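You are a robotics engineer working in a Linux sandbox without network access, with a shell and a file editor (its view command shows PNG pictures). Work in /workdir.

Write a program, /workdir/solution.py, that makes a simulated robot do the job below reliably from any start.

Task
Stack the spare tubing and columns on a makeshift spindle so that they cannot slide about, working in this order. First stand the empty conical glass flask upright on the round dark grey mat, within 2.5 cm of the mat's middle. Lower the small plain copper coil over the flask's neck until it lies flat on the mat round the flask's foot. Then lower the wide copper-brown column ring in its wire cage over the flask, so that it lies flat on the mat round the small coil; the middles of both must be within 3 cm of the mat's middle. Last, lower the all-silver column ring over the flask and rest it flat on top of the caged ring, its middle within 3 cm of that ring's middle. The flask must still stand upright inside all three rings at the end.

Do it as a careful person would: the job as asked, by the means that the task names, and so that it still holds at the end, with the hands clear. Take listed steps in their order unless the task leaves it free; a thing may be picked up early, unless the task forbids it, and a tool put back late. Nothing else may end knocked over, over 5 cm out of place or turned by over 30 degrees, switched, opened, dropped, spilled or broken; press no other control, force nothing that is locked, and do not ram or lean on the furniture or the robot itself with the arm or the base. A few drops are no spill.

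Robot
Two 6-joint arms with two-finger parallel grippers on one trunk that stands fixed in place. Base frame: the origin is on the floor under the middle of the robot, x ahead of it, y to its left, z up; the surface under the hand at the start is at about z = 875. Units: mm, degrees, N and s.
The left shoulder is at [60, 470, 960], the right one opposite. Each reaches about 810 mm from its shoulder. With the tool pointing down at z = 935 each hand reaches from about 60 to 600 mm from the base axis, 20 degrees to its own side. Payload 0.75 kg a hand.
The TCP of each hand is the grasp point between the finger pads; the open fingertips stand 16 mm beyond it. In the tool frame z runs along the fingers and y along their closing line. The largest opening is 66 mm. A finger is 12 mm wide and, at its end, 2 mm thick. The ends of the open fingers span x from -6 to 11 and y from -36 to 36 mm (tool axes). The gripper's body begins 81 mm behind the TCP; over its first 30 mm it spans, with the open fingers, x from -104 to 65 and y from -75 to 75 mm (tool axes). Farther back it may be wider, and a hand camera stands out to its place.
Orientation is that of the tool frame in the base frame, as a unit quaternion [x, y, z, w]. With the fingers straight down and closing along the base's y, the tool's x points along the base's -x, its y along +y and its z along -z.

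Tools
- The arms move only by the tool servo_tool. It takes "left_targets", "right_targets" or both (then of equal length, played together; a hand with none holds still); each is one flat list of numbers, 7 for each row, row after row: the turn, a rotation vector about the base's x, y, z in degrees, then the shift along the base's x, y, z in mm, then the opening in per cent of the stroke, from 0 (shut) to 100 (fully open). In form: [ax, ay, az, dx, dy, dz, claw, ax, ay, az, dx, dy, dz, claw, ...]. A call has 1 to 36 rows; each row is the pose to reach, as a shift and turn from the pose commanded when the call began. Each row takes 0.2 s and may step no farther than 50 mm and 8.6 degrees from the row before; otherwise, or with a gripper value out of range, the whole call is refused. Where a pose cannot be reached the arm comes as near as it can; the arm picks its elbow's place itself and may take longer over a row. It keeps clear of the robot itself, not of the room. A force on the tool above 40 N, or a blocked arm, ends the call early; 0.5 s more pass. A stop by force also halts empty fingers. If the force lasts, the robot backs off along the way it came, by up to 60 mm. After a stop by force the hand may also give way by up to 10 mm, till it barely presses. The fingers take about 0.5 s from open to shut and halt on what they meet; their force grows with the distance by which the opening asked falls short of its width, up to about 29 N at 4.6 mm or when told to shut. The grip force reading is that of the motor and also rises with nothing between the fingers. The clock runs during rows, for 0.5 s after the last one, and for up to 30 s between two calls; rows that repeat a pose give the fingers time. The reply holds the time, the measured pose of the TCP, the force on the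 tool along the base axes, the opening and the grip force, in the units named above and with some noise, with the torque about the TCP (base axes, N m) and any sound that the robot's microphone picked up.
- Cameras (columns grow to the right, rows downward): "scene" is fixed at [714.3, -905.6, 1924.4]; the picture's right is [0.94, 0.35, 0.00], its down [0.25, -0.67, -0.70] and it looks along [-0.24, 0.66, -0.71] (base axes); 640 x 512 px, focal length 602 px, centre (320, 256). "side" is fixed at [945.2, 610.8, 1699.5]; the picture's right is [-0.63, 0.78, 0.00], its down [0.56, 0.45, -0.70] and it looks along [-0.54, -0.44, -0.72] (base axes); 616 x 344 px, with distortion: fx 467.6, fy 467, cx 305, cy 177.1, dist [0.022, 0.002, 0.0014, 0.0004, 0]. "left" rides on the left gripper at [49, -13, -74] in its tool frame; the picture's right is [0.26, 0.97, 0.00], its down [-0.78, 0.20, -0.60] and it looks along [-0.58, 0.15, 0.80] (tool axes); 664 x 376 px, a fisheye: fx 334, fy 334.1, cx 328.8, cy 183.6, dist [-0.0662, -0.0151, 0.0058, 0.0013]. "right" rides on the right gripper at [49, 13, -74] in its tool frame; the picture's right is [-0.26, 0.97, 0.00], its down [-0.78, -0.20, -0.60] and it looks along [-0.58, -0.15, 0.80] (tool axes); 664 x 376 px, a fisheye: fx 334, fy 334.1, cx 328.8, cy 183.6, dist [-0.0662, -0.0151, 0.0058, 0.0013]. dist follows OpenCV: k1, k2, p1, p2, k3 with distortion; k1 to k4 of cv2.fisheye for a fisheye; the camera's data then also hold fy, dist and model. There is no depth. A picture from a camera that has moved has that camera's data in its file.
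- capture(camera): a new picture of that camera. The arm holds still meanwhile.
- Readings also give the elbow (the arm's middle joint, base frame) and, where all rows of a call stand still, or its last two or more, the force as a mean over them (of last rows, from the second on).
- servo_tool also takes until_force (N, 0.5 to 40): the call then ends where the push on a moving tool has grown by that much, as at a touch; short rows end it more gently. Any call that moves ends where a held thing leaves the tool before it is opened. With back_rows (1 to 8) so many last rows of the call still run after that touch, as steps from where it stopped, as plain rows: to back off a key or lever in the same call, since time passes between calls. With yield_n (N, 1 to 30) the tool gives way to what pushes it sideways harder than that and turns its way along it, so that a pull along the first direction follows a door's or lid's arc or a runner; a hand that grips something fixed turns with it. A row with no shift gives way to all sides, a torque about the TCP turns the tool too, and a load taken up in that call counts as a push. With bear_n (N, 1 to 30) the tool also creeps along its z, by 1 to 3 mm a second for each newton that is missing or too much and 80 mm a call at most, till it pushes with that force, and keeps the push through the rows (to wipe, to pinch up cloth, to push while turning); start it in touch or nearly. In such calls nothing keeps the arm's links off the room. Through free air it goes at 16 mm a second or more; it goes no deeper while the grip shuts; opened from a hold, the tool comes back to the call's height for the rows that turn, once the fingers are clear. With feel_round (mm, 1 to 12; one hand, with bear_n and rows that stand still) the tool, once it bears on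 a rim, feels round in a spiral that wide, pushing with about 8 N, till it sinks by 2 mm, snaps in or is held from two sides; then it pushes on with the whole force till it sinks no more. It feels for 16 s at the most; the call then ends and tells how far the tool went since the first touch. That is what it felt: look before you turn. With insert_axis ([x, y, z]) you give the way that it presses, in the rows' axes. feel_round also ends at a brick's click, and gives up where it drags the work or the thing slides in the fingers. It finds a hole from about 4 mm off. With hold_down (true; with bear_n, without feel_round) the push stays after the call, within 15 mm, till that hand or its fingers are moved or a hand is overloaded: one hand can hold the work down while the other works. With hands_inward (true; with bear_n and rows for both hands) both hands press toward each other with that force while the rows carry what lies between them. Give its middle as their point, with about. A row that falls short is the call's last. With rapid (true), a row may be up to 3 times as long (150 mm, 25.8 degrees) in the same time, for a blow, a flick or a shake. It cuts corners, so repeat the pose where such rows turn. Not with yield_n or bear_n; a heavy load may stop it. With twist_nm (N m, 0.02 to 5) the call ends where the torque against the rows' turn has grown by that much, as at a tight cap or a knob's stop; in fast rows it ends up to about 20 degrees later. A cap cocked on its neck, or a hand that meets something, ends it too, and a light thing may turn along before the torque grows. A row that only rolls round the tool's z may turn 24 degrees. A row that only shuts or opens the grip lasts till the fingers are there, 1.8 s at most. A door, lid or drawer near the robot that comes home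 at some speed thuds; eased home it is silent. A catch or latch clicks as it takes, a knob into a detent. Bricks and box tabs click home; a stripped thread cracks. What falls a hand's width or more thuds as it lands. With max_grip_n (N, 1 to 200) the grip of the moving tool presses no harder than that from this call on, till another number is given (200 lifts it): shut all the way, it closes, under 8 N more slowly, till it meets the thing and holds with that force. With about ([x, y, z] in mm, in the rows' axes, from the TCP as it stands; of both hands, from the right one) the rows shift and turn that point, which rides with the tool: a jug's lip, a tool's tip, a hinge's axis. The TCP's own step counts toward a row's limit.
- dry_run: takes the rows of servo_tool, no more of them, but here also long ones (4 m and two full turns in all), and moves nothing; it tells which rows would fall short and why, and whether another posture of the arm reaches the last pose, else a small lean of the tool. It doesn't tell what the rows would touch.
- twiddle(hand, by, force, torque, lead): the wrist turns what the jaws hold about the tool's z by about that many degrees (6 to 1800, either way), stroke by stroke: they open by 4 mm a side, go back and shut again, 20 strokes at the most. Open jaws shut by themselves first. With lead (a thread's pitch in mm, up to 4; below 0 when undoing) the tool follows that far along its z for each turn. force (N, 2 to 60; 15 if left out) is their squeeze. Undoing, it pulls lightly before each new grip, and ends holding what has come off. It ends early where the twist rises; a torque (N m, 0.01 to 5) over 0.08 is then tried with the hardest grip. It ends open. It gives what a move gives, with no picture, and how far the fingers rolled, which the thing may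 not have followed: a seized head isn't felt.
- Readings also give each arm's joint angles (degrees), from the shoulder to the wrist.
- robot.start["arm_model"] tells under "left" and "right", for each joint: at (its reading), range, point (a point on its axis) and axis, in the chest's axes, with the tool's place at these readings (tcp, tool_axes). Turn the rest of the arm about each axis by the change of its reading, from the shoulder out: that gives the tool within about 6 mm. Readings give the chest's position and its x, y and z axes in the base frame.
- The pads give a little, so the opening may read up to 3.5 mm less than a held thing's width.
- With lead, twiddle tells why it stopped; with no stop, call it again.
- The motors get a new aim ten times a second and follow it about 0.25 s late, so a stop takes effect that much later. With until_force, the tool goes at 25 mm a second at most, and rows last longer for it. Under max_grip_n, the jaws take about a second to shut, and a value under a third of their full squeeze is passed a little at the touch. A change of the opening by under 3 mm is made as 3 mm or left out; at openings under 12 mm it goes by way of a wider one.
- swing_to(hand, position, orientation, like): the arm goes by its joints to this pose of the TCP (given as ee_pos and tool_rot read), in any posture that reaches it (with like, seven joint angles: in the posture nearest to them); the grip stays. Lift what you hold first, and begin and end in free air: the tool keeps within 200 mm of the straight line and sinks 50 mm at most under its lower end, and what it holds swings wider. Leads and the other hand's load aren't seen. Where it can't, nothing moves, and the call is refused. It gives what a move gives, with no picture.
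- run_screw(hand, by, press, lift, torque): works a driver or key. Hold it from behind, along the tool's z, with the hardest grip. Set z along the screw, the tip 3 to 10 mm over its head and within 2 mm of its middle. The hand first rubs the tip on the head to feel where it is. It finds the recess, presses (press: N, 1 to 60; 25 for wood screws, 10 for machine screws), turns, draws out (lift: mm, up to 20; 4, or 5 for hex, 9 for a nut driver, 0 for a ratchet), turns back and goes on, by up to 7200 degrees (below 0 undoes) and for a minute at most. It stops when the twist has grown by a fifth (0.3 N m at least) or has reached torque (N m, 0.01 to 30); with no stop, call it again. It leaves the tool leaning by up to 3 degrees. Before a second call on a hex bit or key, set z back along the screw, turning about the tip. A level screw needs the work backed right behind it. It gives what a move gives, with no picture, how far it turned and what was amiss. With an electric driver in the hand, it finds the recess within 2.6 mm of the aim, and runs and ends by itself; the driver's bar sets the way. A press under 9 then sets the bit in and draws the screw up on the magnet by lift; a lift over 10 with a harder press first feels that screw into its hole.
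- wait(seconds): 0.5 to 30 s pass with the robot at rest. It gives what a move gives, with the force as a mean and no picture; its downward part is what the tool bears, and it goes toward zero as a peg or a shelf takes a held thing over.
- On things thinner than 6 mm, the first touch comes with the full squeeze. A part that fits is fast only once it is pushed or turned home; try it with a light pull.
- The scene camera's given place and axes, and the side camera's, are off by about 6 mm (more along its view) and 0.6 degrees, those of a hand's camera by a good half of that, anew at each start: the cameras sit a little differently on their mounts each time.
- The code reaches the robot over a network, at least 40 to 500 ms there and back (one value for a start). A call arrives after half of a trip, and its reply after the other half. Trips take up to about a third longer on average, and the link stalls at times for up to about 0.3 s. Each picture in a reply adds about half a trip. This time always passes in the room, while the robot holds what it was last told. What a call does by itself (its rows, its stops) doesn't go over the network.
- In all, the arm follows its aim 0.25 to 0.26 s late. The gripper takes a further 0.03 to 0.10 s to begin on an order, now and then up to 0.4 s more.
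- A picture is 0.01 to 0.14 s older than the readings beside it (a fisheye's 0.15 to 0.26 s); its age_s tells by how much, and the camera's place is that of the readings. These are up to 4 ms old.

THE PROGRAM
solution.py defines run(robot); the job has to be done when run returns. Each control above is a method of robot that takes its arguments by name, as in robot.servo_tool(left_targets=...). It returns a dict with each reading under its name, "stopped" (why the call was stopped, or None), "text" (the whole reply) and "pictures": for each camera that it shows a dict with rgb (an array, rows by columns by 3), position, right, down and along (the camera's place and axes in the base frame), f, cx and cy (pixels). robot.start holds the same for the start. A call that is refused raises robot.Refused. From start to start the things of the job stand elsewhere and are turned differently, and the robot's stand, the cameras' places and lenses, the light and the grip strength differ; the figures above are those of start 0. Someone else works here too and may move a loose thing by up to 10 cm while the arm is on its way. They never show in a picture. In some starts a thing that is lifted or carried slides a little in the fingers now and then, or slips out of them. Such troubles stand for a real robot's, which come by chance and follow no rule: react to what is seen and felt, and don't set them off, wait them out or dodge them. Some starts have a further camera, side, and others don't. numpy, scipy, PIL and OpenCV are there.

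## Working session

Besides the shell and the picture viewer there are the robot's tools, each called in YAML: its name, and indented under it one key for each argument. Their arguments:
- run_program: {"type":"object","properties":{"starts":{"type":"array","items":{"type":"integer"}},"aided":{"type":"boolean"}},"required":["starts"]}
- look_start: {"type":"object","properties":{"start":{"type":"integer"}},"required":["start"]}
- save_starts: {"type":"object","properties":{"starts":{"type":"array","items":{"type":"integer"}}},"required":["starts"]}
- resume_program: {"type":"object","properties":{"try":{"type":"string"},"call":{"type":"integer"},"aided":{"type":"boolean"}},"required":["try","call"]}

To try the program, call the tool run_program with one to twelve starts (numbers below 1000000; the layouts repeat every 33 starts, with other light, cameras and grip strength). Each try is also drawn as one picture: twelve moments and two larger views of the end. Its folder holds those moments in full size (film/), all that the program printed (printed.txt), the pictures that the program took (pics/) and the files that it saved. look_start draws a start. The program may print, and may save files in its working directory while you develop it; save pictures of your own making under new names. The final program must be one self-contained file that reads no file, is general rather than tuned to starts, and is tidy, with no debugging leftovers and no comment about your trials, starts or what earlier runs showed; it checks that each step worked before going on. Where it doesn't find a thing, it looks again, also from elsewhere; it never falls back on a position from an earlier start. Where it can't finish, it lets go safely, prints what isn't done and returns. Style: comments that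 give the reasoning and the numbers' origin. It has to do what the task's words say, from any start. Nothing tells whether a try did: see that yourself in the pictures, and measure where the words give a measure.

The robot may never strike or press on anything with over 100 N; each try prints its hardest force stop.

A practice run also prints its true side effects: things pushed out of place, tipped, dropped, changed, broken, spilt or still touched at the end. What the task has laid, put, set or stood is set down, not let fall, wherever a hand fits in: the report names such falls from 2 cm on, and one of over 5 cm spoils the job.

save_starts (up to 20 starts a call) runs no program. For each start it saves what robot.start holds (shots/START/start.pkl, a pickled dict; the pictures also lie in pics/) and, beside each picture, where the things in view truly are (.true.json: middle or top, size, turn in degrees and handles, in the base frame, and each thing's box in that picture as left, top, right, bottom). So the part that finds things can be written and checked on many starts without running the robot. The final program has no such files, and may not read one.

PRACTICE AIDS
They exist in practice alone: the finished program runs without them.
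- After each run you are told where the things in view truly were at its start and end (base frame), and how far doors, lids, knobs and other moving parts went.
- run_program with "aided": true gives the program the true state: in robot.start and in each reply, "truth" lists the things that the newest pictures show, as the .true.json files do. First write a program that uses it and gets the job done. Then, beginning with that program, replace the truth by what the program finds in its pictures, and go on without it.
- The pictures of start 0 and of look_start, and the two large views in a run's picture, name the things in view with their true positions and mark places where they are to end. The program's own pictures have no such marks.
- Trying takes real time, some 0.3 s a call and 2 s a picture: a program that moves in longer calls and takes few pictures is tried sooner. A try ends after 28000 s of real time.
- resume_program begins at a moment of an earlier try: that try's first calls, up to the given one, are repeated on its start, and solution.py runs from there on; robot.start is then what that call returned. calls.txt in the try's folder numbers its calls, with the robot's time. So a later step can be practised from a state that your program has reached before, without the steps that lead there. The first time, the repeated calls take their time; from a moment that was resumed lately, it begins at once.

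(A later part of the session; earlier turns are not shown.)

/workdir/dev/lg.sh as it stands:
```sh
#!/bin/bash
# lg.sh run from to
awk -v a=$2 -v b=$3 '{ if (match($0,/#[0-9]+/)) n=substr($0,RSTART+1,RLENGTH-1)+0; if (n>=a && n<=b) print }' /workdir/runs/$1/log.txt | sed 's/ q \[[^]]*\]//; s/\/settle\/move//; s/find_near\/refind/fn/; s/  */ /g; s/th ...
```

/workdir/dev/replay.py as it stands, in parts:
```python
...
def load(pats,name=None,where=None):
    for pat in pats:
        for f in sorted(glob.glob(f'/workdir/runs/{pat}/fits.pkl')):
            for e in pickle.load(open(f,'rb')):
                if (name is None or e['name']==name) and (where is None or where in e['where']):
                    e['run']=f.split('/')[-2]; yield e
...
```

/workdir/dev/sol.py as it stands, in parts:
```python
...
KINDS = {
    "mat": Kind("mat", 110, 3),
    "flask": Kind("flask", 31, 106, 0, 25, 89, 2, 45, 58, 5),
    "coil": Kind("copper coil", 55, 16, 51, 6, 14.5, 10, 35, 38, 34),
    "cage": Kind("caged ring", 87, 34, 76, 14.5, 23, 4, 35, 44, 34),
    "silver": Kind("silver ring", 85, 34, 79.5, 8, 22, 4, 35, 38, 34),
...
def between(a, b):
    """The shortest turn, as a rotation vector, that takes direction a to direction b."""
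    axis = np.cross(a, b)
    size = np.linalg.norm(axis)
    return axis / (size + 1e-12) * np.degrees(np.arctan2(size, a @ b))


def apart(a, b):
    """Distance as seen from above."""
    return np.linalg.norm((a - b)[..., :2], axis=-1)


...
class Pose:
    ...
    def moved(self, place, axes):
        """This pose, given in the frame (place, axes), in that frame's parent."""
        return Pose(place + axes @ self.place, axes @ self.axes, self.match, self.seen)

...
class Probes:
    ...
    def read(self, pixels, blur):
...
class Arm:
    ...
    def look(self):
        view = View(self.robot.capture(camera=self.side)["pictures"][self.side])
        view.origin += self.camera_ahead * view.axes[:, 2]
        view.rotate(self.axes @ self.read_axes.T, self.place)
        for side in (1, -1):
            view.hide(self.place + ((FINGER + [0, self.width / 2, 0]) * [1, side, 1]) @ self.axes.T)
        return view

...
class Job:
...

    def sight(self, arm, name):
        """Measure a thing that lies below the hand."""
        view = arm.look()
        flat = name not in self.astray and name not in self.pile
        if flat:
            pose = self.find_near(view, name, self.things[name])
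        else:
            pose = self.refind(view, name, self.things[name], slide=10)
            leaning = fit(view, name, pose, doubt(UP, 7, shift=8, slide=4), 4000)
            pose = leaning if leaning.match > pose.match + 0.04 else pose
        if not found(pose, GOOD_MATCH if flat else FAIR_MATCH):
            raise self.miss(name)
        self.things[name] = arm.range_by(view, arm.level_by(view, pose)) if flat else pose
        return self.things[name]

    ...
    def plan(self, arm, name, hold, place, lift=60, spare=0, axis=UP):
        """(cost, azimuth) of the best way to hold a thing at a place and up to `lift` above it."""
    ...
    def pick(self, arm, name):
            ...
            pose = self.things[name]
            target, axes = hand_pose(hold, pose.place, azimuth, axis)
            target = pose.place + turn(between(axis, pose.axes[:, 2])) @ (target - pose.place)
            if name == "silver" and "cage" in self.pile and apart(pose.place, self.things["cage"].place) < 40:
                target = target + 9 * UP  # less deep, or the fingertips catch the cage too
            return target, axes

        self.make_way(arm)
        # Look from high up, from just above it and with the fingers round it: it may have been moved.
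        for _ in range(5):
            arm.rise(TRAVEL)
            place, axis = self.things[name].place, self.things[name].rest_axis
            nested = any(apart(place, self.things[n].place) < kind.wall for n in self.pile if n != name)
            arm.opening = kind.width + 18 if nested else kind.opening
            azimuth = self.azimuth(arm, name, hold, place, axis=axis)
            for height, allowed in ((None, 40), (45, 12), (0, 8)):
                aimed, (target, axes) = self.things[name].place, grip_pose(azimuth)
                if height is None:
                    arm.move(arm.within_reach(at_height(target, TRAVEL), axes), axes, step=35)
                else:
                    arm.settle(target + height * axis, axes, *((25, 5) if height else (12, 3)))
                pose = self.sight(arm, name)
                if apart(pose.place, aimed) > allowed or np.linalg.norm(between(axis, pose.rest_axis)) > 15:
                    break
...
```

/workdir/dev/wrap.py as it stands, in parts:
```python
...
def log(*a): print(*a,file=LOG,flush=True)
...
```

```bash
cd /workdir && grep -n '!!' runs/029_start63/log.txt | head; n=$(grep -B3 '!!' runs/029_start63/log.txt | grep -o '^#[0-9]*' | tail -1 | tr -d '#'); echo $n; dev/lg.sh 029_start63 $((n-16)) $((n+22)) 200; cat dev/wrap.py | head -80
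```

```text
130:!! stack/set_down the silver ring meets something 9 mm above its place
110
 fit#94 fetch/pick/sight/fn silver [ 381. -240.6 869.1] d[-35.3 22.2 -5.9] tilt [9.5 9.2] m 0.38 s 0.53 true-off [-26. 13.4 -5.9] t0
#95 141s fetch/pick r n5 [ 335.3 -312.9 944.5] F [0.6 1.3 5.5] w 38.0 0.1 flask:331,-7,878,t0 silver:407,-254,875,t0 
 fit#96 fetch/pick/sight/fn silver [ 400.8 -265. 870.6] d[ 1. -3.6 -2.6] tilt [0.7 0.4] m 0.35 s 0.62 true-off [ -6.2 -11. -4.4] t0
#97 144s fetch/pick r n6 [ 336.5 -314.4 895.9] F [-0.6 1. 6.4] w 38.0 0.1 flask:331,-7,878,t0 silver:407,-254,875,t0 
 fit#98 fetch/pick/sight/fn silver [ 399.9 -269.4 872.7] d[-0.5 -4.2 0.5] tilt [ 0.3 -0.3] m 0.31 s 0.61 true-off [ -7.1 -15.4 -2.3] t0
 fit#98 fetch/pick/sight/fn silver [ 399.8 -269.4 872.9] d[-1.2 1.4 0.7] tilt [-0.1 -0.3] m 0.31 s 0.61 true-off [ -7.2 -15.4 -2.1] t0
 fit#98 fetch/pick/sight/fn silver [ 504.5 -173.1 867.4] d[13.5 4.7 -4.8] tilt [-0.4 2.8] m 0.09 s 0.48 true-off [97.5 80.9 -7.6] t0
 fit#98 fetch/pick/sight/fn silver [ 540.1 -171.9 857.9] d[ 10.2 20.9 -14.3] tilt [3.9 9.1] m 0.11 s 0.63 true-off [133.1 82.1 -17.1] t0
#99 147s fetch/pick r n2 [ 336.6 -317.1 896.4] F [ 9.1 10.3 -3.2] w 38.0 0.0 flask:331,-7,878,t0 silver:407,-254,875,t0 
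#100 148s fetch/pick/grip r n3 [ 336.6 -317.2 896.5] F [3.4 4.8 0. ] w 8.0 31.0 flask:331,-7,878,t0 silver:407,-254,875,t0 
#101 149s fetch/pick/move r n3 [ 337. -316.9 910.2] F [ 0.2 1.5 -11.3] w 8.0 31.3 flask:331,-7,878,t0 silver:408,-255,887,t1 
 fit#102 fetch/pick/check_hold silver [ 401.2 -270.6 886.7] d[ 1. -0.8 0.4] tilt [-0.2 0.4] m 0.30 s 0.59 true-off [ -6.8 -15.6 -1.3] t1
#103 156s stack/travel r n24 [ 271.8 -122.6 1053.4] F [ -4.1 -12.6 -5.1] w 8.0 31.0 flask:331,-7,878,t0 silver:281,-41,1019,t4 
 fit#104 stack/check_hold silver [ 276.1 -43.5 1030.2] d[-0.5 -0.2 -0.3] tilt [0.2 1.1] m 0.29 s 0.60 true-off [-4.9 -2.5 5.2] t4
 fit#104 stack/fn flask [332.6 3.3 885.5] d[-9.8 5. 13.5] tilt [ 4.1 -1.7] m 0.55 s 0.91 true-off [ 1.6 10.3 7.5] t0
 fit#104 stack/aim/refind cage [323.4 -7.1 875.3] d[-4.1 2. 0.1] tilt [ 0.8 -0.7] m 0.46 s 0.49 true-off [-3.6 -2.1 -2.7] t0
#105 158s stack/carry r n4 [ 317.7 -86.9 1017.3] F [ -6.7 -12.3 -2.7] w 8.0 30.9 flask:331,-7,878,t0 silver:322,-2,989,t2 
#106 160s stack/carry r n6 [317.8 -87.9 957.7] F [0.4 1.8 4.8] w 8.0 31.1 flask:331,-7,878,t0 silver:320,-1,919,t4 
 fit#107 stack/check_hold silver [323.1 -10. 929.2] d[ 1. -1.1 -5.1] tilt [-2.7 -1.6] m 0.22 s 0.57 true-off [ 3.1 -9. 4.2] t4
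 fit#107 stack/check_hold silver [327.3 -5.2 925.5] d[ 5.2 3.7 -8.8] tilt [-2.3 -0.2] m 0.27 s 0.58 true-off [ 7.3 -4.2 0.5] t4
 fit#107 stack/aim/refind cage [331.2 -12.1 876.4] d[ 3.6 -2.9 1.2] tilt [ 1.7 -1.2] m 0.48 s 0.29 true-off [ 4.2 -7.1 -1.6] t0
#108 163s stack/set_down/carry r n3 [327.1 -89.5 943.6] F [-0.5 7.6 10. ] w 8.0 30.5 flask:331,-7,878,t0 silver:325,-2,911,t1 
#109 164s stack/set_down/feel_down/move r n2 [328. -89.3 943.6] F [ 0.6 8. 12.2] w 8.0 31.1 flask:331,-7,878,t0 silver:325,-2,911,t1 
#110 165s stack/set_down/feel_down/move r n2 [328.2 -89.5 943.5] F [ 3.4 12.3 15.2] w 8.0 31.0 flask:331,-7,878,t0 silver:326,-2,911,t1 
!! stack/set_down the silver ring meets something 9 mm above its place
#111 166s take_stock r n0 [328.3 -90. 943.7] F [ 2.5 11.5 13.1] w 8.0 31.5 flask:331,-7,878,t0 silver:326,-2,911,t1 
#112 169s stack/travel r n10 [ 256.3 -134.6 1054. ] F [ 6.8 14. 3. ] w 8.0 31.2 flask:331,-7,878,t0 silver:265,-51,1023,t0 
 fit#113 stack/check_hold silver [ 259.4 -55.6 1026.9] d[-1.1 0.3 -0.5] tilt [-0.8 2.2] m 0.23 s 0.58 true-off [-5.6 -4.6 2.9] t0
 fit#113 stack/fn flask [329.8 -12.8 877.9] d[ 2.2 -3.6 2.7] tilt [0. 0.] m 0.52 s 1.00 true-off [-1.2 -5.8 -0.1] t0
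 fit#113 stack/aim/refind cage [326.1 -11.3 877.9] d[-3.6 1.5 -0. ] tilt [ 0.6 -0.1] m 0.38 s 0.35 true-off [-1.9 -6.3 -0.1] t0
#114 172s stack/carry r n5 [ 320.9 -92.1 1022.7] F [ -7.9 -11.8 -4.3] w 8.0 30.9 flask:331,-7,878,t0 silver:325,-7,990,t1 
#115 174s stack/carry r n6 [321.8 -91.5 963. ] F [0. 1.7 5.2] w 8.0 30.8 flask:331,-7,878,t0 silver:322,-4,930,t1 
 fit#116 stack/check_hold silver [326.6 -12. 937.2] d[ 1.2 -0. -0.4] tilt [0.5 0.4] m 0.24 s 0.60 true-off [ 4.6 -8. 4.2] t1
 fit#116 stack/aim/refind cage [333.4 -10.9 877.9] d[3.6 1.9 0. ] tilt [ 1.3 -1.5] m 0.50 s 0.31 true-off [ 5.4 -5.9 -0.1] t0
#117 176s stack/set_down/carry r n3 [328.6 -90.9 946.5] F [-1.1 1. 4.9] w 8.0 31.2 flask:331,-7,878,t0 silver:328,-3,914,t1 
#118 177s stack/set_down/feel_down/move r n2 [329.3 -90.9 944.7] F [0.7 1.3 6.6] w 8.0 31.1 flask:331,-7,878,t0 silver:329,-3,911,t1 
#119 178s stack/set_down/feel_down/move r n2 [330.2 -90. 943.5] F [1.6 0.8 9.2] w 8.0 31.2 flask:331,-7,878,t0 silver:329,-2,911,t1 
#120 179s stack/set_down/feel_down/move r n2 [330.6 -89.4 942.5] F [ 3.2 7.8 12.8] w 8.0 31.2 flask:331,-7,878,t0 silver:328,-1,911,t0 
#121 180s stack/set_down/feel_down/move r n2 [330.2 -89.4 942.5] F [ 5.6 9.9 14.3] w 8.0 30.9 flask:331,-7,878,t0 silver:328,-1,911,t0 
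#122 181s stack/set_down/feel_down/move r n2 [329. -90.5 942.5] F [ 0.3 -2.3 9.4] w 8.0 30.8 flask:331,-7,878,t0 silver:327,-2,911,t1 
#123 182s stack/set_down/feel_down/move r n2 [328.7 -90.4 942.4] F [ 1.7 -1.5 15.8] w 8.0 30.9 flask:331,-7,878,t0 silver:327,-2,911,t1 
#124 184s stack/let_go/grip r n3 [322.7 -92.3 928.7] F [1.3 1.8 6.3] w 18.2 0.1 flask:331,-7,878,t0 silver:327,-2,912,t0 
#125 185s stack/let_go/move r n5 [322.4 -90.9 969.5] F [ 1.3 0.4 -9.3] w 17.9 0.1 flask:331,-7,878,t0 silver:326,-3,912,t0 
#126 187s stack/let_go/rise/move r n5 [ 324.2 -88.3 1055.3] F [ 1.2 0.5 -8.7] w 17.9 0.0 flask:331,-7,878,t0 silver:326,-3,912,t0 
#127 188s stack/inspect/look_down/move r n5 [ 325.6 -14. 1076.6] F [ -4.9 -12.3 -3.7] w 65.7 0.1 flask:331,-7,878,t0 silver:326,-3,912,t0 
 fit#128 stack/inspect/first_fault/fn flask [333.5 1.1 876.7] d[ 3.7 13.9 -1.2] tilt [ 3.6 -1.1] m 0.43 s 1.00 true-off [ 2.5 8.1 -1.3] t0
 fit#128 stack/inspect/first_fault/refind coil [330.7 -11.9 878. ] d[ 1. -0.2 1.9] tilt [1.7 1.2] m 0.44 s 1.00 true-off [-1.3 -3.9 -0. ] t0
 fit#128 stack/inspect/first_fault/refind cage [326. -9.7 876.4] d[-3.6 2. 0.4] tilt [ 0.4 -0.2] m 0.28 s 0.91 true-off [-1. -3.7 -1.6] t0
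 fit#128 stack/inspect/first_fault/refind silver [325.1 -8.5 913.7] d[-4.5 3.1 3.6] tilt [-3.4 1.8] m 0.25 s 0.79 true-off [-0.9 -5.5 1.7] t0
 fit#128 stack/inspect/first_fault/refind mat [313.5 -7.9 878.4] d[-16.2 3.8 5.3] tilt [3.2 0.8] m 0.12 s 0.35 true-off [-14.5 1.1 3.9] t0
#129 195s withdraw/park/move r n26 [ 320. -469.8 1110.2] F [11.5 1.2 7.9] w 65.7 0.1 flask:331,-7,878,t0 silver:326,-3,912,t0 
END {'flask': ([331.0, -7.0, 931.0], 0), 'mat': ([328.0, -9.0, 876.0], 0), 'coil': ([332.0, -8.0, 886.0], 0), 'cage': ([327.0, -6.0, 895.0], 0), 'silver': ([326.0, -3.0, 929.0], 0)}
"""dev harness: runs dev/sol.py with logging"""
import sys,pickle,time,os,traceback; sys.path.insert(0,'/workdir/dev')
import numpy as np, cv2
import sol
np.set_printoptions(suppress=True,linewidth=220,precision=1)
NM={'flask':'conical flask','mat':'mouse mat','coil':'tubing coil','cage':'capillary column','silver':'packed column'}
LOG=None;truth={};state={'n':0,'clock':0}
def log(*a): print(*a,file=LOG,flush=True)
def where():
    f=sys._getframe(2);n=[]
    while f:
        if f.f_code.co_filename.endswith('sol.py') and f.f_code.co_name[0]!='<' and f.f_code.co_name not in('run','work','servo','follow','attempt'): n.append(f.f_code.co_name)
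        f=f.f_back
    return '/'.join(n[::-1])
class Proxy:
    def __init__(s,r): s._r=r;s.start=r.start;s.Refused=r.Refused;s.note(r.start)
    def note(s,r):
        for t in r.get('truth',[]):
            for k,v in NM.items():
                if t['name']==v:
                    o=truth.get(k)
                    if o and k!=state.get('held') and (np.linalg.norm(np.subtract(o['centre'],t['centre']))>6 or abs(o['tilt']-t['tilt'])>5): log('** moved',k,o['centre'],'->',t['centre'],'tilt',t['tilt'],'at call',state['n']+1)
                    truth[k]=t
    def __getattr__(s,k):
        f=getattr(s._r,k)
        def g(**kw):
            j=state.get('job');state['held']=j.held[1] if j and j.held else None
            if state.get('slide') and k=='servo_tool' and state['held']=='flask' and where().endswith('travel') and np.hypot(*np.subtract(truth['flask']['centre'],truth['mat']['centre'])[:2])<state['slide']:
                state['slide']=0;key=[x for x in kw if x.endswith('_targets')][0]
                f(**{key:[0,0,0,0,0,0,(j.held[0].width+7)/.66]*2});r=f(**{key:[0.0]*21});s.note(r);state['n']+=2;log('!! injected slide',truth['flask']['centre'],truth['mat']['centre'])
            d=DROP.get(state['held']) if k=='servo_tool' else None
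            if d and where().endswith(d[0]):
                d[1]-=1
            if d and d[1]==0:
                del DROP[state['held']]
                key=[x for x in kw if x.endswith('_targets')][0];rows=np.reshape(kw[key],(-1,7)).copy()
                i=max(0,len(rows)-2-d[2]);rows=rows[:i+2];rows[i:,6]=min(100,(j.held[0].width+26)/.66)
                f(**{key:rows.ravel().tolist()});r=f(**{key:[0.0]*21});r['stopped']='injected drop';state['n']+=1
            else: r=f(**kw)
            s.note(r);state['n']+=1
            if k=='capture':
                p=r['pictures'][kw['camera']];p['_id']=state['n']
            else:
                side='left' if 'left_targets' in kw or kw.get('hand')=='left' else 'right'
                extra=' '.join(f"{n}:{','.join(str(int(x)) for x in t['centre'][:2])},{int(t['foot_top_z'][0])},t{t['tilt']}" for n,t in truth.items() if n in('flask',state.get('name')))
                log(f"#{state['n']} {r['clock']:.0f}s {where()} {side[0]} n{len(kw.get(side+'_targets',[]))//7}",np.array(r[side+'_ee_pos']),'F',np.array(r[side+'_force']),'w',r[side+'_width'],r[side+'_grasp_force'],'q',np.array(r[side+'_joint angles'])[[0,1,3,4,5,6]].round().astype(int),r['stopped'] or '',extra, [l for l in r['text'].split('\n') if 'sound' in l.lower() or 'thud' in l.lower() or 'short' in l] or '')
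            return r
        return g
def draw(view,name,pose,im,col=None,S=1.5):
    for kind,P,T,wt in sol.outline(name,(view.origin-pose.place)@pose.axes):
        for u in view.project(pose.place+P@pose.axes.T):
            if np.abs(u).max()<3000: cv2.circle(im,tuple(((u+0.5)*S*4-2).astype(int).tolist()),4,col or (0,255,0),-1,cv2.LINE_AA,2)
FITS=[];DROP={}
def install():
    vi=sol.View.__init__
    def init(s,p): vi(s,p);s.pic=p;s.im=None
    sol.View.__init__=init
    f0=sol.fit
    def fit(view,name,guess,spread,*a,**k):
        t0=time.time();r=f0(view,name,guess,spread,*a,**k)
        if view.fisheye:
            tr=''
            if name in truth:
                t=truth[name];tr=f"true-off {r.place-np.array(t['centre'])+[0,0,t['size'][2]/2]} t{t['tilt']}"
            log(f"   fit#{view.pic.get('_id')} {where()} {name} {r.place} d{r.place-guess.place} tilt {sol.between(sol.UP,r.axes[:,2])[:2]} m {r.match:.2f} s {r.seen:.2f} {tr}")
            if view.im is None: view.im=cv2.resize(view.pic['rgb'][:,:,::-1],None,fx=1.5,fy=1.5,interpolation=cv2.INTER_CUBIC)
            draw(view,name,r,view.im,(0,255,0) if r.match>sol.GOOD_MATCH else (0,0,255))
            os.makedirs('ov',exist_ok=True);cv2.imwrite(f"ov/{view.pic.get('_id',0):03d}.jpg",view.im)
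            FITS.append(dict(id=view.pic.get('_id'),pic=view.pic,origin=view.origin,axes=view.axes,visible=np.packbits(view.visible>0),name=name,guess=(guess.place,guess.axes),spread=spread,res=(r.place,r.axes,r.match,r.seen),truth=dict(truth),where=where()))
        return r
    sol.fit=fit
    p0=sol.Job.pick
    def pick(s,arm,name,*a,**k):
        state['name']=name
        if name==state.get('stop'): raise SystemExit
        return p0(s,arm,name,*a,**k)
    sol.Job.pick=pick
    s0=sol.Job.survey
    def survey(s,*a,**k):
        r=s0(s,*a,**k);log('survey',{n:(p.place[:2].round().tolist(),round(p.evidence,2)) for n,p in s.things.items()});return r
```

```bash
cd /workdir && cat > dev/skw.py <<'E'
import pickle,glob,sys,numpy as np
sys.path.insert(0,'/workdir/dev');import sol
from scipy.spatial.transform import Rotation as R
out=[]
for d in sorted(glob.glob('runs/02[789]_start*')):
    try:F=pickle.load(open(d+'/fits.pkl','rb'))
    except Exception as e: print(d,e);continue
    seen=set()
    for f in F:
        if 'pick/sight' in f['where'] and f['name'] in('cage','silver') and f['name'] not in seen and f['res'][2]>0.3:
            seen.add(f['name']);p=f['pic'];A=R.from_matrix(np.array([p['right'],p['down'],p['along']],float).T).as_matrix()
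            z=f['res'][1][:,2];z0=A@f['axes'].T@z
            a=sol.between(sol.UP,z);b=sol.between(sol.UP,z0)
            out.append([np.linalg.norm(a),np.linalg.norm(b),np.linalg.norm((a+b)/2)])
o=np.array(out);print(len(o));print('stale, identity, half');print(np.percentile(o,[50,75,90,97,100],axis=0).round(1))
E
python dev/skw.py
```

```text
68
stale, identity, half
[[ 2.8  2.6  2.5]
 [ 3.6  3.5  3.4]
 [ 6.5  4.7  4.8]
 [ 8.9  7.4  7.5]
 [13.2 13.2 13.2]]
```

```bash
cd /workdir && cat > dev/skw.py <<'E'
import pickle,glob,sys,numpy as np,collections
sys.path.insert(0,'/workdir/dev');import sol
from scipy.spatial.transform import Rotation as R
out=collections.defaultdict(list)
for d in sorted(glob.glob('runs/02[2-9]_start*')):
    try:F=pickle.load(open(d+'/fits.pkl','rb'))
    except Exception as e: continue
    seen=set()
    for f in F:
        w=f['where'];k=None
        if f['res'][2]<0.3: continue
        if 'pick/sight' in w and f['name'] not in seen: seen.add(f['name']);k='pick '+f['name']
        elif 'first_fault/find_near' in w and f['name']=='flask' and f['id'] not in seen: seen.add(f['id']);k='inspect'
        elif w.startswith('stack/find_near') and f['id'] not in seen: seen.add(f['id']);k='stack '+f['name']
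        if k:
            p=f['pic'];A=R.from_matrix(np.array([p['right'],p['down'],p['along']],float).T).as_matrix()
            z=f['res'][1][:,2];z0=A@f['axes'].T@z
            a=sol.between(sol.UP,z);b=sol.between(sol.UP,z0)
            out[k].append([np.linalg.norm(a),np.linalg.norm(b),np.linalg.norm((a+b)/2)])
            if max(out[k][-1])>9.5: print(d,f['id'],k,np.round(out[k][-1],1))
for k,o in out.items():
    o=np.array(o);print(k,len(o),'stale, identity, half');print(np.percentile(o,[50,90,97,100],axis=0).round(1).T)
E
python dev/skw.py
```

```text
runs/022_start63 108 pick silver [11.3  9.7  9.4]
runs/028_start129 106 stack flask [ 9.9 17.9 13.8]
runs/029_start129 93 pick silver [10.5 10.5 10.5]
runs/029_start63 94 pick silver [13.2 13.2 13.2]
pick flask 61 stale, identity, half
[[2.5 4.2 5.9 7.8]
 [2.5 4.2 5.9 7.8]
 [2.5 4.2 5.9 7.8]]
stack mat 61 stale, identity, half
[[0.8 2.3 3.  3.3]
 [2.4 4.7 5.9 7.9]
 [1.4 2.9 4.1 4.2]]
inspect 226 stale, identity, half
[[1.1 2.6 3.7 9.5]
 [2.4 4.5 7.1 9.5]
 [1.4 2.9 3.9 9.5]]
pick coil 51 stale, identity, half
[[2.  3.7 4.4 5.2]
 [2.9 4.8 5.9 6.2]
 [2.5 3.6 3.9 4.5]]
stack flask 154 stale, identity, half
[[ 3.1  5.   6.2  9.9]
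 [ 2.7  5.4  7.4 17.9]
 [ 2.6  4.2  5.6 13.8]]
pick cage 51 stale, identity, half
[[2.9 4.8 6.6 7. ]
 [2.7 4.2 4.6 4.7]
 [2.4 3.8 4.7 4.8]]
pick silver 51 stale, identity, half
[[ 2.9  8.  10.9 13.2]
 [ 2.7  7.3 10.1 13.2]
 [ 2.7  7.3  9.9 13.2]]
```

```bash
cd /workdir && cp dev/sol.py dev/sol_029.py && python - <<'E'
p='dev/sol.py';s=open(p).read()
old='''    def sight(self, arm, name):
        """Measure a thing that lies below the hand."""
        view = arm.look()
        flat = name not in self.astray and name not in self.pile
'''
new='''    def may_lean(self, name):
        """A ring that has fallen lies flat, too, if nothing is near it and its tilt may be just the hand's."""
        pose = self.things[name]
        near = any(apart(pose.place, other.place) < KINDS[name].radius + KINDS[n].radius + 20
                   for n, other in self.things.items() if n not in (name, "mat"))
        return name in self.pile or (name in self.astray and (near or pose.tilt > 15))

    def sight(self, arm, name):
        """Measure a thing that lies below the hand."""
        view = arm.look()
        flat = not self.may_lean(name)
'''
assert old in s;s=s.replace(old,new)
old='''        # Look from high up, from just above it and with the fingers round it: it may have been moved.
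'''
new='''        # Look from high up, from just above it and with the fingers round it: it may have been moved.
        # To a hand that is tilted unawares it seems to shift on the way down, hence two looks from just
        # above.  The open fingers have 15 mm of room on each side.
'''
assert old in s;s=s.replace(old,new)
old='((None, 40), (45, 12), (0, 8))';new='((None, 40), (45, 40), (45, 12), (0, 12))'
assert old in s;s=s.replace(old,new)
open(p,'w').write(s)
E
sed -n 80,140p dev/wrap.py; cat solution.py; ls dev/*.json; cat dev/provoke_drop.json
```

```text
        r=s0(s,*a,**k);log('survey',{n:(p.place[:2].round().tolist(),round(p.evidence,2)) for n,p in s.things.items()});return r
    sol.Job.survey=survey
    j0=sol.Job.__init__
    def ji(s,*a): j0(s,*a);state['job']=s
    sol.Job.__init__=ji
    e0=sol.Setback.__init__
    def e(s,*a): log('!!',where(),*a);e0(s,*a)
    sol.Setback.__init__=e
def provoke(robot):
    import json
    try: plan=json.load(open('/workdir/dev/provoke.json'))
    except FileNotFoundError: return
    mat=[t for t in robot.start['truth'] if t['name']=='mouse mat'][0]['centre']
    state['slide']=plan.get('slide');state['stop']=plan.get('stop')
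    if 'drop' in plan:   # open the fingers at some row near the stack: (call, its number, rows before its end)
        rng=np.random.default_rng([plan['salt'],int(mat[0]),int(abs(mat[1])),int(robot.start['pictures']['scene']['rgb'].sum())%9973])
        for n in plan['drop']:
            u=rng.random()
            DROP[n]=(['stack/travel',1,int(rng.integers(0,6))] if u<.6 or n=='flask' else ['stack/carry/settle/move',1,int(rng.integers(0,3))] if u<.85 else ['stack/carry/settle/move',2,int(rng.integers(0,4))])
        log('!! plan',DROP)
    what=plan.get('%d,%d'%tuple(mat[:2]));log('provoke',what)
    if not what: return
    if what[0]=='blind':   # the fixed cameras find nothing of these
        c0=sol.Job.could_be
        def could_be(s,name,pose): return c0(s,name,pose) and not (name in what[1:] and 'survey' in where())
        sol.Job.could_be=could_be
    if what[0]=='fault':   # the inspection of a pile of n things reports a fault in thing k, once
        f0=sol.Job.first_fault;left=[2]
        def first_fault(s,arm,view):
            r=f0(s,arm,view)
            if len(s.pile)==what[1] and left[0]: left[0]-=1;return what[2],'is said to be wrong'
            return r
        sol.Job.first_fault=first_fault
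    if what[0]=='aim':   # the aim for this thing fails n times
        a0=sol.Job.aim;left=[what[2]];seen=[0]
        def aim(s,name,view):
            if name==what[1] and left[0] and 'x' and (len(what)<4 or s.held[0].place[2]<1010):
                left[0]-=1;raise sol.Setback('provoked')
            return a0(s,name,view)
        sol.Job.aim=aim
    if what[0]=='off':   # this thing is put down off its place, once
        a0=sol.Job.aim;left=[1 if what[1]=='flask' else 2]
        def aim(s,name,view):
            r=a0(s,name,view)
            if name==what[1] and left[0]: left[0]-=1;r=r+what[2]
            return r
        sol.Job.aim=aim
def run(robot):
    global LOG
    LOG=open('log.txt','w');install()
    if 'truth' in robot.start: provoke(robot)
    try: sol.run(Proxy(robot))
    except SystemExit: pass
    except Exception: log(traceback.format_exc()); raise
    finally:
        log('END',{k:(t['centre'],t['tilt']) for k,t in truth.items()})
        pickle.dump(FITS,open('fits.pkl','wb'))
import sys; sys.path.insert(0,'/workdir/dev')
from wrap import run
dev/provoke_drop.json
dev/provoke_slide.json
{"drop":["coil","cage","silver"],"salt":1}
```

```bash
cd /workdir && python - <<'E'
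p='dev/wrap.py';s=open(p).read()
s=s.replace("        log('!! plan',DROP)\n","            if plan.get('early'): DROP[n]=['stack/travel',1,int(rng.integers(*plan['early']))]\n        log('!! plan',DROP)\n")
open(p,'w').write(s)
E
echo '{"drop":["silver"],"salt":1,"early":[12,22]}' > dev/provoke.json; python -c "import sys;sys.path.insert(0,'dev');import sol"
```

```text
(no output)
```

run_program:
  starts: [129,63,96,162,142,143]
  aided: true

```text
start 129: the program ran to its end; ended at 275 s after 172 calls; force stops 0; side effects: none; picture: runs/030_start129/film.png
truly, at the start (base frame, mm): conical flask middle [474.0, 158.0, 928.0], turned 16.0 degrees; mouse mat middle [328.0, -8.0, 876.0], turned 1.0 degrees; tubing coil middle [337.0, 185.0, 883.0], turned 173.0 degrees; capillary column middle [434.0, 448.0, 892.0], turned 24.0 degrees; packed column middle [407.0, -254.0, 892.0], turned -145.0 degrees; crimping ram middle [630.0, -360.0, 1028.0], slid to -0.0 (shut 0.0, open 45.0); sample reader scan key middle [593.0, -618.0, 898.0], slid to -0.0 (shut 0.0, open 2.0); crimping press lever middle [633.0, -405.0, 1242.0], turned to -0.0 degrees (shut 0.0, open 65.0); centrifuge tube middle [594.0, 258.0, 938.0], turned -90.0 degrees; sample reader middle [665.0, -580.0, 950.0], turned -90.0 degrees; centrifuge tube middle [594.0, 362.0, 938.0], turned -90.0 degrees; bench cloth middle [377.0, -782.0, 876.0], its own corners [[266.0, -668.0, 876.0], [261.0, -885.0, 877.0], [481.0, -892.0, 876.0], [486.0, -674.0, 877.0]], 100% lying open; used vial pot middle [550.0, -770.0, 930.0], turned -90.0 degrees; autosampler vial middle [568.0, 135.0, 896.0], turned -90.0 degrees; centrifuge tube middle [646.0, 258.0, 938.0], turned -90.0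 degrees; autosampler vial middle [568.0, 91.0, 896.0], turned -90.0 degrees
truly, at the end (base frame, mm): conical flask middle [331.0, -5.0, 931.0], turned -14.0 degrees; mouse mat middle [328.0, -7.0, 876.0], turned 1.0 degrees; tubing coil middle [331.0, 0.0, 886.0], turned 96.0 degrees; capillary column middle [328.0, 1.0, 895.0], turned -75.0 degrees; packed column middle [323.0, 2.0, 929.0], turned -94.0 degrees; centrifuge tube middle [594.0, 362.0, 938.0], turned -90.0 degrees; crimping ram middle [630.0, -360.0, 1028.0], slid to -0.0 (shut 0.0, open 45.0); crimping press lever middle [633.0, -405.0, 1242.0], turned to -0.0 degrees (shut 0.0, open 65.0); vortex mixer speed dial middle [595.0, 558.0, 911.0], turned to 0.0 degrees (shut 0.0, open 240.0); sample reader scan key middle [593.0, -618.0, 898.0], slid to -0.0 (shut 0.0, open 2.0); marker pen middle [555.0, 660.0, 884.0], turned -86.0 degrees; centrifuge tube middle [646.0, 362.0, 938.0], turned -90.0 degrees; bench cloth middle [377.0, -782.0, 876.0], its own corners [[266.0, -668.0, 876.0], [261.0, -885.0, 877.0], [481.0, -892.0, 876.0], [486.0, -674.0, 877.0]], 100% lying open; centrifuge tube middle [594.0, 258.0, 938.0], turned -90.0 degrees; sample prep upper drawer middle [440.0, 510.0, 734.0], slid to 0.0 (shut 0.0, open 360.0); tube rack middle [620.0, 310.0, 905.0], turned -90.0 degrees
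truly, parts that move: crimping ram slides from 0 (shut) to 45 (open) mm: -0 at the start, -0 to -0 on the way, -0 at the end; sample reader scan key slides from 0 (shut) to 2 (open) mm: -0 at the start, -0 to -0 on the way, -0 at the end; crimping press lever turns from 0 (shut) to 65 (open) degrees: -0 at the start, -0 to -0 on the way, -0 at the end; vortex mixer speed dial turns from 0 (shut) to 240 (open) degrees: 0 at the start, 0 to 0 on the way, 0 at the end; sample prep upper drawer slides from 0 (shut) to 360 (open) mm: 0 at the start, 0 to 0 on the way, 0 at the end; vortex mixer cup slides from 0 (shut) to 3 (open) mm: -0 at the start, -0 to -0 on the way, -0 at the end; block heater power switch turns from 0 (shut) to 20 (open) degrees: -0 at the start, -0 to -0 on the way, -0 at the end; sample prep lower drawer slides from 0 (shut) to 360 (open) mm: 0 at the start, 0 to 0 on the way, 0 at the end
Setback: the left arm was stopped: stopped in row 11 (left hand): the held thing left the tool; the commanded pose is now the measured one
Setback: the right arm was stopped: injected drop
The stack stands.

start 63: the program ran to its end; ended at 222 s after 148 calls; force stops 0; side effects: none; picture: runs/030_start63/film.png
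truly, at the start (base frame, mm): conical flask middle [474.0, 158.0, 928.0], turned 16.0 degrees; mouse mat middle [328.0, -8.0, 876.0], turned 1.0 degrees; tubing coil middle [337.0, 185.0, 883.0], turned 173.0 degrees; capillary column middle [434.0, 448.0, 892.0], turned 24.0 degrees; packed column middle [407.0, -254.0, 892.0], turned -145.0 degrees; crimp cap middle [580.0, -80.0, 958.0], turned -90.0 degrees; crimp cap middle [580.0, -120.0, 958.0], turned -90.0 degrees; centrifuge tube middle [594.0, 362.0, 938.0], turned -90.0 degrees; headspace vial middle [580.0, -80.0, 918.0], turned -90.0 degrees; centrifuge tube middle [594.0, 258.0, 938.0], turned -90.0 degrees; autosampler vial middle [568.0, 25.0, 896.0], turned -90.0 degrees; crimp cap middle [580.0, -160.0, 958.0], turned -90.0 degrees; headspace vial middle [580.0, -120.0, 918.0], turned -90.0 degrees; headspace vial middle [580.0, -160.0, 918.0], turned -90.0 degrees; autosampler vial middle [568.0, 91.0, 896.0], turned -90.0 degrees; centrifuge tube middle [646.0, 362.0, 938.0], turned -90.0 degrees
truly, at the end (base frame, mm): conical flask middle [330.0, -7.0, 931.0], turned -15.0 degrees; mouse mat middle [328.0, -8.0, 876.0], turned 1.0 degrees; tubing coil middle [329.0, -4.0, 886.0], turned 144.0 degrees; capillary column middle [328.0, -4.0, 895.0], turned -65.0 degrees; packed column middle [325.0, -4.0, 929.0], turned -88.0 degrees; crimping ram middle [630.0, -360.0, 1028.0], slid to -0.0 (shut 0.0, open 45.0); centrifuge tube middle [594.0, 362.0, 938.0], turned -90.0 degrees; crimping press lever middle [633.0, -405.0, 1242.0], turned to -0.0 degrees (shut 0.0, open 65.0); vortex mixer speed dial middle [595.0, 558.0, 911.0], turned to 0.0 degrees (shut 0.0, open 240.0); sample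 reader scan key middle [593.0, -618.0, 898.0], slid to -0.0 (shut 0.0, open 2.0); marker pen middle [555.0, 660.0, 884.0], turned -86.0 degrees; centrifuge tube middle [646.0, 362.0, 938.0], turned -90.0 degrees; centrifuge tube middle [594.0, 258.0, 938.0], turned -90.0 degrees; bench cloth middle [377.0, -782.0, 876.0], its own corners [[266.0, -668.0, 876.0], [261.0, -885.0, 877.0], [481.0, -892.0, 876.0], [486.0, -674.0, 877.0]], 100% lying open; tube rack middle [620.0, 310.0, 905.0], turned -90.0 degrees; block heater power switch middle [574.0, 720.0, 919.0], turned to -0.0 degrees (shut 0.0, open 20.0)
truly, parts that move: crimping press lever turns from 0 (shut) to 65 (open) degrees: -0 at the start, -0 to -0 on the way, -0 at the end; vortex mixer speed dial turns from 0 (shut) to 240 (open) degrees: 0 at the start, 0 to 0 on the way, 0 at the end; sample prep upper drawer slides from 0 (shut) to 360 (open) mm: 0 at the start, 0 to 0 on the way, 0 at the end; block heater power switch turns from 0 (shut) to 20 (open) degrees: -0 at the start, -0 to -0 on the way, -0 at the end; vortex mixer cup slides from 0 (shut) to 3 (open) mm: -0 at the start, -0 to -0 on the way, -0 at the end; crimping ram slides from 0 (shut) to 45 (open) mm: -0 at the start, -0 to -0 on the way, -0 at the end; sample prep lower drawer slides from 0 (shut) to 360 (open) mm: 0 at the start, 0 to 0 on the way, 0 at the end; sample reader scan key slides from 0 (shut) to 2 (open) mm: -0 at the start, -0 to -0 on the way, -0 at the end
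Setback: the right arm was stopped: injected drop
The stack stands.

start 96: the program ran to its end; ended at 290 s after 157 calls; force stops 0; side effects: none; picture: runs/030_start96/film.png
truly, at the start (base frame, mm): conical flask middle [474.0, 158.0, 928.0], turned 16.0 degrees; mouse mat middle [328.0, -8.0, 876.0], turned 1.0 degrees; tubing coil middle [337.0, 185.0, 883.0], turned 173.0 degrees; capillary column middle [434.0, 448.0, 892.0], turned 24.0 degrees; packed column middle [407.0, -254.0, 892.0], turned -145.0 degrees; centrifuge tube middle [594.0, 362.0, 938.0], turned -90.0 degrees; crimp cap middle [580.0, -80.0, 958.0], turned -90.0 degrees; crimp cap middle [580.0, -120.0, 958.0], turned -90.0 degrees; centrifuge tube middle [594.0, 258.0, 938.0], turned -90.0 degrees; headspace vial middle [580.0, -80.0, 918.0], turned -90.0 degrees; crimp cap middle [580.0, -160.0, 958.0], turned -90.0 degrees; autosampler vial middle [568.0, 25.0, 896.0], turned -90.0 degrees; headspace vial middle [580.0, -120.0, 918.0], turned -90.0 degrees; centrifuge tube middle [646.0, 362.0, 938.0], turned -90.0 degrees; headspace vial middle [580.0, -160.0, 918.0], turned -90.0 degrees; tube rack middle [620.0, 310.0, 905.0], turned -90.0 degrees
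truly, at the end (base frame, mm): conical flask middle [331.0, -6.0, 931.0], turned -18.0 degrees; mouse mat middle [329.0, -8.0, 876.0], turned 1.0 degrees; tubing coil middle [328.0, -4.0, 886.0], turned 143.0 degrees; capillary column middle [328.0, -2.0, 895.0], turned -84.0 degrees; packed column middle [326.0, 0.0, 929.0], turned -60.0 degrees; centrifuge tube middle [594.0, 362.0, 938.0], turned -90.0 degrees; crimping ram middle [630.0, -360.0, 1028.0], slid to -0.0 (shut 0.0, open 45.0); crimping press lever middle [633.0, -405.0, 1242.0], turned to -0.0 degrees (shut 0.0, open 65.0); vortex mixer speed dial middle [595.0, 558.0, 911.0], turned to 0.0 degrees (shut 0.0, open 240.0); sample reader scan key middle [593.0, -618.0, 898.0], slid to -0.0 (shut 0.0, open 2.0); marker pen middle [555.0, 660.0, 884.0], turned -86.0 degrees; centrifuge tube middle [646.0, 362.0, 938.0], turned -90.0 degrees; bench cloth middle [377.0, -782.0, 876.0], its own corners [[266.0, -668.0, 876.0], [261.0, -885.0, 877.0], [481.0, -892.0, 876.0], [486.0, -674.0, 877.0]], 100% lying open; centrifuge tube middle [594.0, 258.0, 938.0], turned -90.0 degrees; tube rack middle [620.0, 310.0, 905.0], turned -90.0 degrees; block heater power switch middle [574.0, 720.0, 919.0], turned to -0.0 degrees (shut 0.0, open 20.0)
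truly, parts that move: crimping ram slides from 0 (shut) to 45 (open) mm: -0 at the start, -0 to -0 on the way, -0 at the end; crimping press lever turns from 0 (shut) to 65 (open) degrees: -0 at the start, -0 to -0 on the way, -0 at the end; vortex mixer speed dial turns from 0 (shut) to 240 (open) degrees: 0 at the start, 0 to 0 on the way, 0 at the end; vortex mixer cup slides from 0 (shut) to 3 (open) mm: -0 at the start, -0 to -0 on the way, -0 at the end; sample prep upper drawer slides from 0 (shut) to 360 (open) mm: 0 at the start, 0 to 0 on the way, 0 at the end; sample reader scan key slides from 0 (shut) to 2 (open) mm: -0 at the start, -0 to -0 on the way, -0 at the end; block heater power switch turns from 0 (shut) to 20 (open) degrees: -0 at the start, -0 to -0 on the way, -0 at the end; sample prep lower drawer slides from 0 (shut) to 360 (open) mm: 0 at the start, 0 to 0 on the way, 0 at the end
Setback: the right arm was stopped: injected drop
Setback: the right hand stays 13 mm short of its aim
The stack stands.

start 162: the program ran to its end; ended at 284 s after 147 calls; force stops 0; side effects: none; picture: runs/030_start162/film.png
truly, at the start (base frame, mm): conical flask middle [474.0, 158.0, 928.0], turned 16.0 degrees; mouse mat middle [328.0, -8.0, 876.0], turned 1.0 degrees; tubing coil middle [337.0, 185.0, 883.0], turned 173.0 degrees; capillary column middle [434.0, 448.0, 892.0], turned 24.0 degrees; packed column middle [407.0, -254.0, 892.0], turned -145.0 degrees; centrifuge tube middle [594.0, 362.0, 938.0], turned -90.0 degrees; centrifuge tube middle [594.0, 258.0, 938.0], turned -90.0 degrees; centrifuge tube middle [646.0, 362.0, 938.0], turned -90.0 degrees; tube rack middle [620.0, 310.0, 905.0], turned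 -90.0 degrees; vortex mixer speed dial middle [595.0, 558.0, 911.0], turned to 0.0 degrees (shut 0.0, open 240.0); centrifuge tube middle [646.0, 258.0, 938.0], turned -90.0 degrees; crimp cap middle [580.0, -80.0, 958.0], turned -90.0 degrees; autosampler vial middle [568.0, 25.0, 896.0], turned -90.0 degrees; crimp cap middle [580.0, -120.0, 958.0], turned -90.0 degrees; headspace vial middle [580.0, -80.0, 918.0], turned -90.0 degrees; autosampler vial middle [568.0, 91.0, 896.0], turned -90.0 degrees
truly, at the end (base frame, mm): conical flask middle [330.0, -6.0, 931.0], turned -17.0 degrees; mouse mat middle [328.0, -8.0, 876.0], turned 1.0 degrees; tubing coil middle [328.0, -3.0, 886.0], turned 139.0 degrees; capillary column middle [326.0, -2.0, 895.0], turned -84.0 degrees; packed column middle [322.0, 1.0, 929.0], turned -96.0 degrees; centrifuge tube middle [594.0, 362.0, 938.0], turned -90.0 degrees; crimping ram middle [630.0, -360.0, 1028.0], slid to -0.0 (shut 0.0, open 45.0); crimping press lever middle [633.0, -405.0, 1242.0], turned to -0.0 degrees (shut 0.0, open 65.0); vortex mixer speed dial middle [595.0, 558.0, 911.0], turned to 0.0 degrees (shut 0.0, open 240.0); sample reader scan key middle [593.0, -618.0, 898.0], slid to -0.0 (shut 0.0, open 2.0); marker pen middle [555.0, 660.0, 884.0], turned -86.0 degrees; centrifuge tube middle [646.0, 362.0, 938.0], turned -90.0 degrees; bench cloth middle [377.0, -782.0, 876.0], its own corners [[266.0, -668.0, 876.0], [261.0, -885.0, 877.0], [481.0, -892.0, 876.0], [486.0, -674.0, 877.0]], 100% lying open; centrifuge tube middle [594.0, 258.0, 938.0], turned -90.0 degrees; tube rack middle [620.0, 310.0, 905.0], turned -90.0 degrees; block heater power switch middle [574.0, 720.0, 919.0], turned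 to -0.0 degrees (shut 0.0, open 20.0)
truly, parts that move: vortex mixer speed dial turns from 0 (shut) to 240 (open) degrees: 0 at the start, 0 to 0 on the way, 0 at the end; crimping ram slides from 0 (shut) to 45 (open) mm: -0 at the start, -0 to -0 on the way, -0 at the end; vortex mixer cup slides from 0 (shut) to 3 (open) mm: -0 at the start, -0 to -0 on the way, -0 at the end; crimping press lever turns from 0 (shut) to 65 (open) degrees: -0 at the start, -0 to -0 on the way, -0 at the end; sample prep upper drawer slides from 0 (shut) to 360 (open) mm: 0 at the start, 0 to 0 on the way, 0 at the end; block heater power switch turns from 0 (shut) to 20 (open) degrees: -0 at the start, -0 to -0 on the way, -0 at the end; sample prep lower drawer slides from 0 (shut) to 360 (open) mm: 0 at the start, 0 to 0 on the way, 0 at the end; sample reader scan key slides from 0 (shut) to 2 (open) mm: -0 at the start, -0 to -0 on the way, -0 at the end
Setback: the right arm was stopped: injected drop
The stack stands.

start 142: the program ran to its end; ended at 241 s after 155 calls; force stops 0; side effects: none; picture: runs/030_start142/film.png
truly, at the start (base frame, mm): conical flask middle [477.0, 200.0, 928.0], turned 37.0 degrees; mouse mat middle [390.0, 0.0, 876.0], turned -90.0 degrees; tubing coil middle [324.0, 180.0, 883.0], turned 105.0 degrees; capillary column middle [368.0, 470.0, 892.0], turned -2.0 degrees; packed column middle [416.0, -242.0, 892.0], turned -11.0 degrees; crimping ram middle [630.0, -360.0, 1028.0], slid to -0.0 (shut 0.0, open 45.0); centrifuge tube middle [594.0, 362.0, 938.0], turned -90.0 degrees; sample reader scan key middle [593.0, -618.0, 898.0], slid to -0.0 (shut 0.0, open 2.0); centrifuge tube middle [594.0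, 258.0, 938.0], turned -90.0 degrees; centrifuge tube middle [646.0, 362.0, 938.0], turned -90.0 degrees; crimping press lever middle [633.0, -405.0, 1242.0], turned to -0.0 degrees (shut 0.0, open 65.0); tube rack middle [620.0, 310.0, 905.0], turned -90.0 degrees; centrifuge tube middle [646.0, 258.0, 938.0], turned -90.0 degrees; sample reader middle [665.0, -580.0, 950.0], turned -90.0 degrees; vortex mixer speed dial middle [595.0, 558.0, 911.0], turned to 0.0 degrees (shut 0.0, open 240.0); bench cloth middle [377.0, -782.0, 876.0], its own corners [[266.0, -668.0, 876.0], [261.0, -885.0, 877.0], [481.0, -892.0, 876.0], [486.0, -674.0, 877.0]], 100% lying open
truly, at the end (base frame, mm): conical flask middle [388.0, -5.0, 931.0], turned -37.0 degrees; mouse mat middle [390.0, -3.0, 876.0], turned -90.0 degrees; tubing coil middle [385.0, -5.0, 886.0], turned 56.0 degrees; capillary column middle [384.0, -6.0, 895.0], turned -132.0 degrees; packed column middle [385.0, -2.0, 929.0], turned 44.0 degrees; crimping ram middle [630.0, -360.0, 1028.0], slid to -0.0 (shut 0.0, open 45.0); crimping press lever middle [633.0, -405.0, 1242.0], turned to -0.0 degrees (shut 0.0, open 65.0); centrifuge tube middle [594.0, 362.0, 938.0], turned -90.0 degrees; vortex mixer speed dial middle [595.0, 558.0, 911.0], turned to 0.0 degrees (shut 0.0, open 240.0); sample reader scan key middle [593.0, -618.0, 898.0], slid to -0.0 (shut 0.0, open 2.0); marker pen middle [555.0, 660.0, 884.0], turned -86.0 degrees; centrifuge tube middle [646.0, 362.0, 938.0], turned -90.0 degrees; centrifuge tube middle [594.0, 258.0, 938.0], turned -90.0 degrees; bench cloth middle [377.0, -782.0, 876.0], its own corners [[266.0, -668.0, 876.0], [261.0, -885.0, 877.0], [481.0, -892.0, 876.0],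 [486.0, -674.0, 877.0]], 100% lying open; sample prep upper drawer middle [440.0, 510.0, 734.0], slid to 0.0 (shut 0.0, open 360.0); tube rack middle [620.0, 310.0, 905.0], turned -90.0 degrees
truly, parts that move: crimping ram slides from 0 (shut) to 45 (open) mm: -0 at the start, -0 to -0 on the way, -0 at the end; sample reader scan key slides from 0 (shut) to 2 (open) mm: -0 at the start, -0 to -0 on the way, -0 at the end; crimping press lever turns from 0 (shut) to 65 (open) degrees: -0 at the start, -0 to -0 on the way, -0 at the end; vortex mixer speed dial turns from 0 (shut) to 240 (open) degrees: 0 at the start, 0 to 0 on the way, 0 at the end; vortex mixer cup slides from 0 (shut) to 3 (open) mm: -0 at the start, -0 to -0 on the way, -0 at the end; sample prep upper drawer slides from 0 (shut) to 360 (open) mm: 0 at the start, 0 to 0 on the way, 0 at the end; sample prep lower drawer slides from 0 (shut) to 360 (open) mm: 0 at the start, 0 to 0 on the way, 0 at the end; vial upper drawer slides from 0 (shut) to 360 (open) mm: 0 at the start, 0 to 0 on the way, 0 at the end
Setback: the flask is not under the hand
Setback: the right arm was stopped: injected drop
The stack stands.

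start 143: the program ran to its end; ended at 278 s after 180 calls; force stops 0; side effects: none; picture: runs/030_start143/film.png
truly, at the start (base frame, mm): conical flask middle [503.0, 224.0, 928.0], turned -108.0 degrees; mouse mat middle [390.0, 0.0, 876.0], turned -90.0 degrees; tubing coil middle [297.0, 240.0, 883.0], turned 176.0 degrees; capillary column middle [327.0, 418.0, 892.0], turned 5.0 degrees; packed column middle [391.0, -222.0, 892.0], turned -119.0 degrees; crimp cap middle [580.0, -80.0, 958.0], turned -90.0 degrees; crimp cap middle [580.0, -120.0, 958.0], turned -90.0 degrees; autosampler vial middle [568.0, 25.0, 896.0], turned -90.0 degrees; headspace vial middle [580.0, -80.0, 918.0], turned -90.0 degrees; crimp cap middle [580.0, -160.0, 958.0], turned -90.0 degrees; headspace vial middle [580.0, -120.0, 918.0], turned -90.0 degrees; autosampler vial middle [568.0, 91.0, 896.0], turned -90.0 degrees; headspace vial middle [580.0, -160.0, 918.0], turned -90.0 degrees; autosampler vial middle [568.0, 135.0, 896.0], turned -90.0 degrees; centrifuge tube middle [594.0, 258.0, 938.0], turned -90.0 degrees; vial rack middle [590.0, 80.0, 885.0], turned -90.0 degrees
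truly, at the end (base frame, mm): conical flask middle [391.0, 0.0, 931.0], turned -163.0 degrees; mouse mat middle [390.0, 0.0, 876.0], turned -90.0 degrees; tubing coil middle [388.0, 1.0, 886.0], turned 97.0 degrees; capillary column middle [388.0, 2.0, 895.0], turned -123.0 degrees; packed column middle [390.0, 5.0, 929.0], turned -62.0 degrees; centrifuge tube middle [594.0, 362.0, 938.0], turned -90.0 degrees; crimping ram middle [630.0, -360.0, 1028.0], slid to -0.0 (shut 0.0, open 45.0); crimping press lever middle [633.0, -405.0, 1242.0], turned to -0.0 degrees (shut 0.0, open 65.0); vortex mixer speed dial middle [595.0, 558.0, 911.0], turned to 0.0 degrees (shut 0.0, open 240.0); marker pen middle [555.0, 660.0, 884.0], turned -86.0 degrees; sample reader scan key middle [593.0, -618.0, 898.0], slid to -0.0 (shut 0.0, open 2.0); centrifuge tube middle [646.0, 362.0, 938.0], turned -90.0 degrees; centrifuge tube middle [594.0, 258.0, 938.0], turned -90.0 degrees; bench cloth middle [377.0, -782.0, 876.0], its own corners [[266.0, -668.0, 876.0], [261.0, -885.0, 877.0], [481.0, -892.0, 876.0], [486.0, -674.0, 877.0]], 100% lying open; tube rack middle [620.0, 310.0, 905.0], turned -90.0 degrees; block heater power switch middle [574.0, 720.0, 919.0], turned to -0.0 degrees (shut 0.0, open 20.0)
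truly, parts that move: crimping ram slides from 0 (shut) to 45 (open) mm: -0 at the start, -0 to -0 on the way, -0 at the end; crimping press lever turns from 0 (shut) to 65 (open) degrees: -0 at the start, -0 to -0 on the way, -0 at the end; vortex mixer speed dial turns from 0 (shut) to 240 (open) degrees: 0 at the start, 0 to 0 on the way, 0 at the end; sample prep upper drawer slides from 0 (shut) to 360 (open) mm: 0 at the start, 0 to 0 on the way, 0 at the end; vortex mixer cup slides from 0 (shut) to 3 (open) mm: -0 at the start, -0 to -0 on the way, -0 at the end; sample reader scan key slides from 0 (shut) to 2 (open) mm: -0 at the start, -0 to -0 on the way, -0 at the end; vial upper drawer slides from 0 (shut) to 360 (open) mm: 0 at the start, 0 to 0 on the way, 0 at the end; block heater power switch turns from 0 (shut) to 20 (open) degrees: -0 at the start, -0 to -0 on the way, -0 at the end
Setback: the left arm was stopped: stopped in row 9 (left hand): the held thing left the tool; the commanded pose is now the measured one
Setback: the right arm was stopped: injected drop
The stack stands.
```

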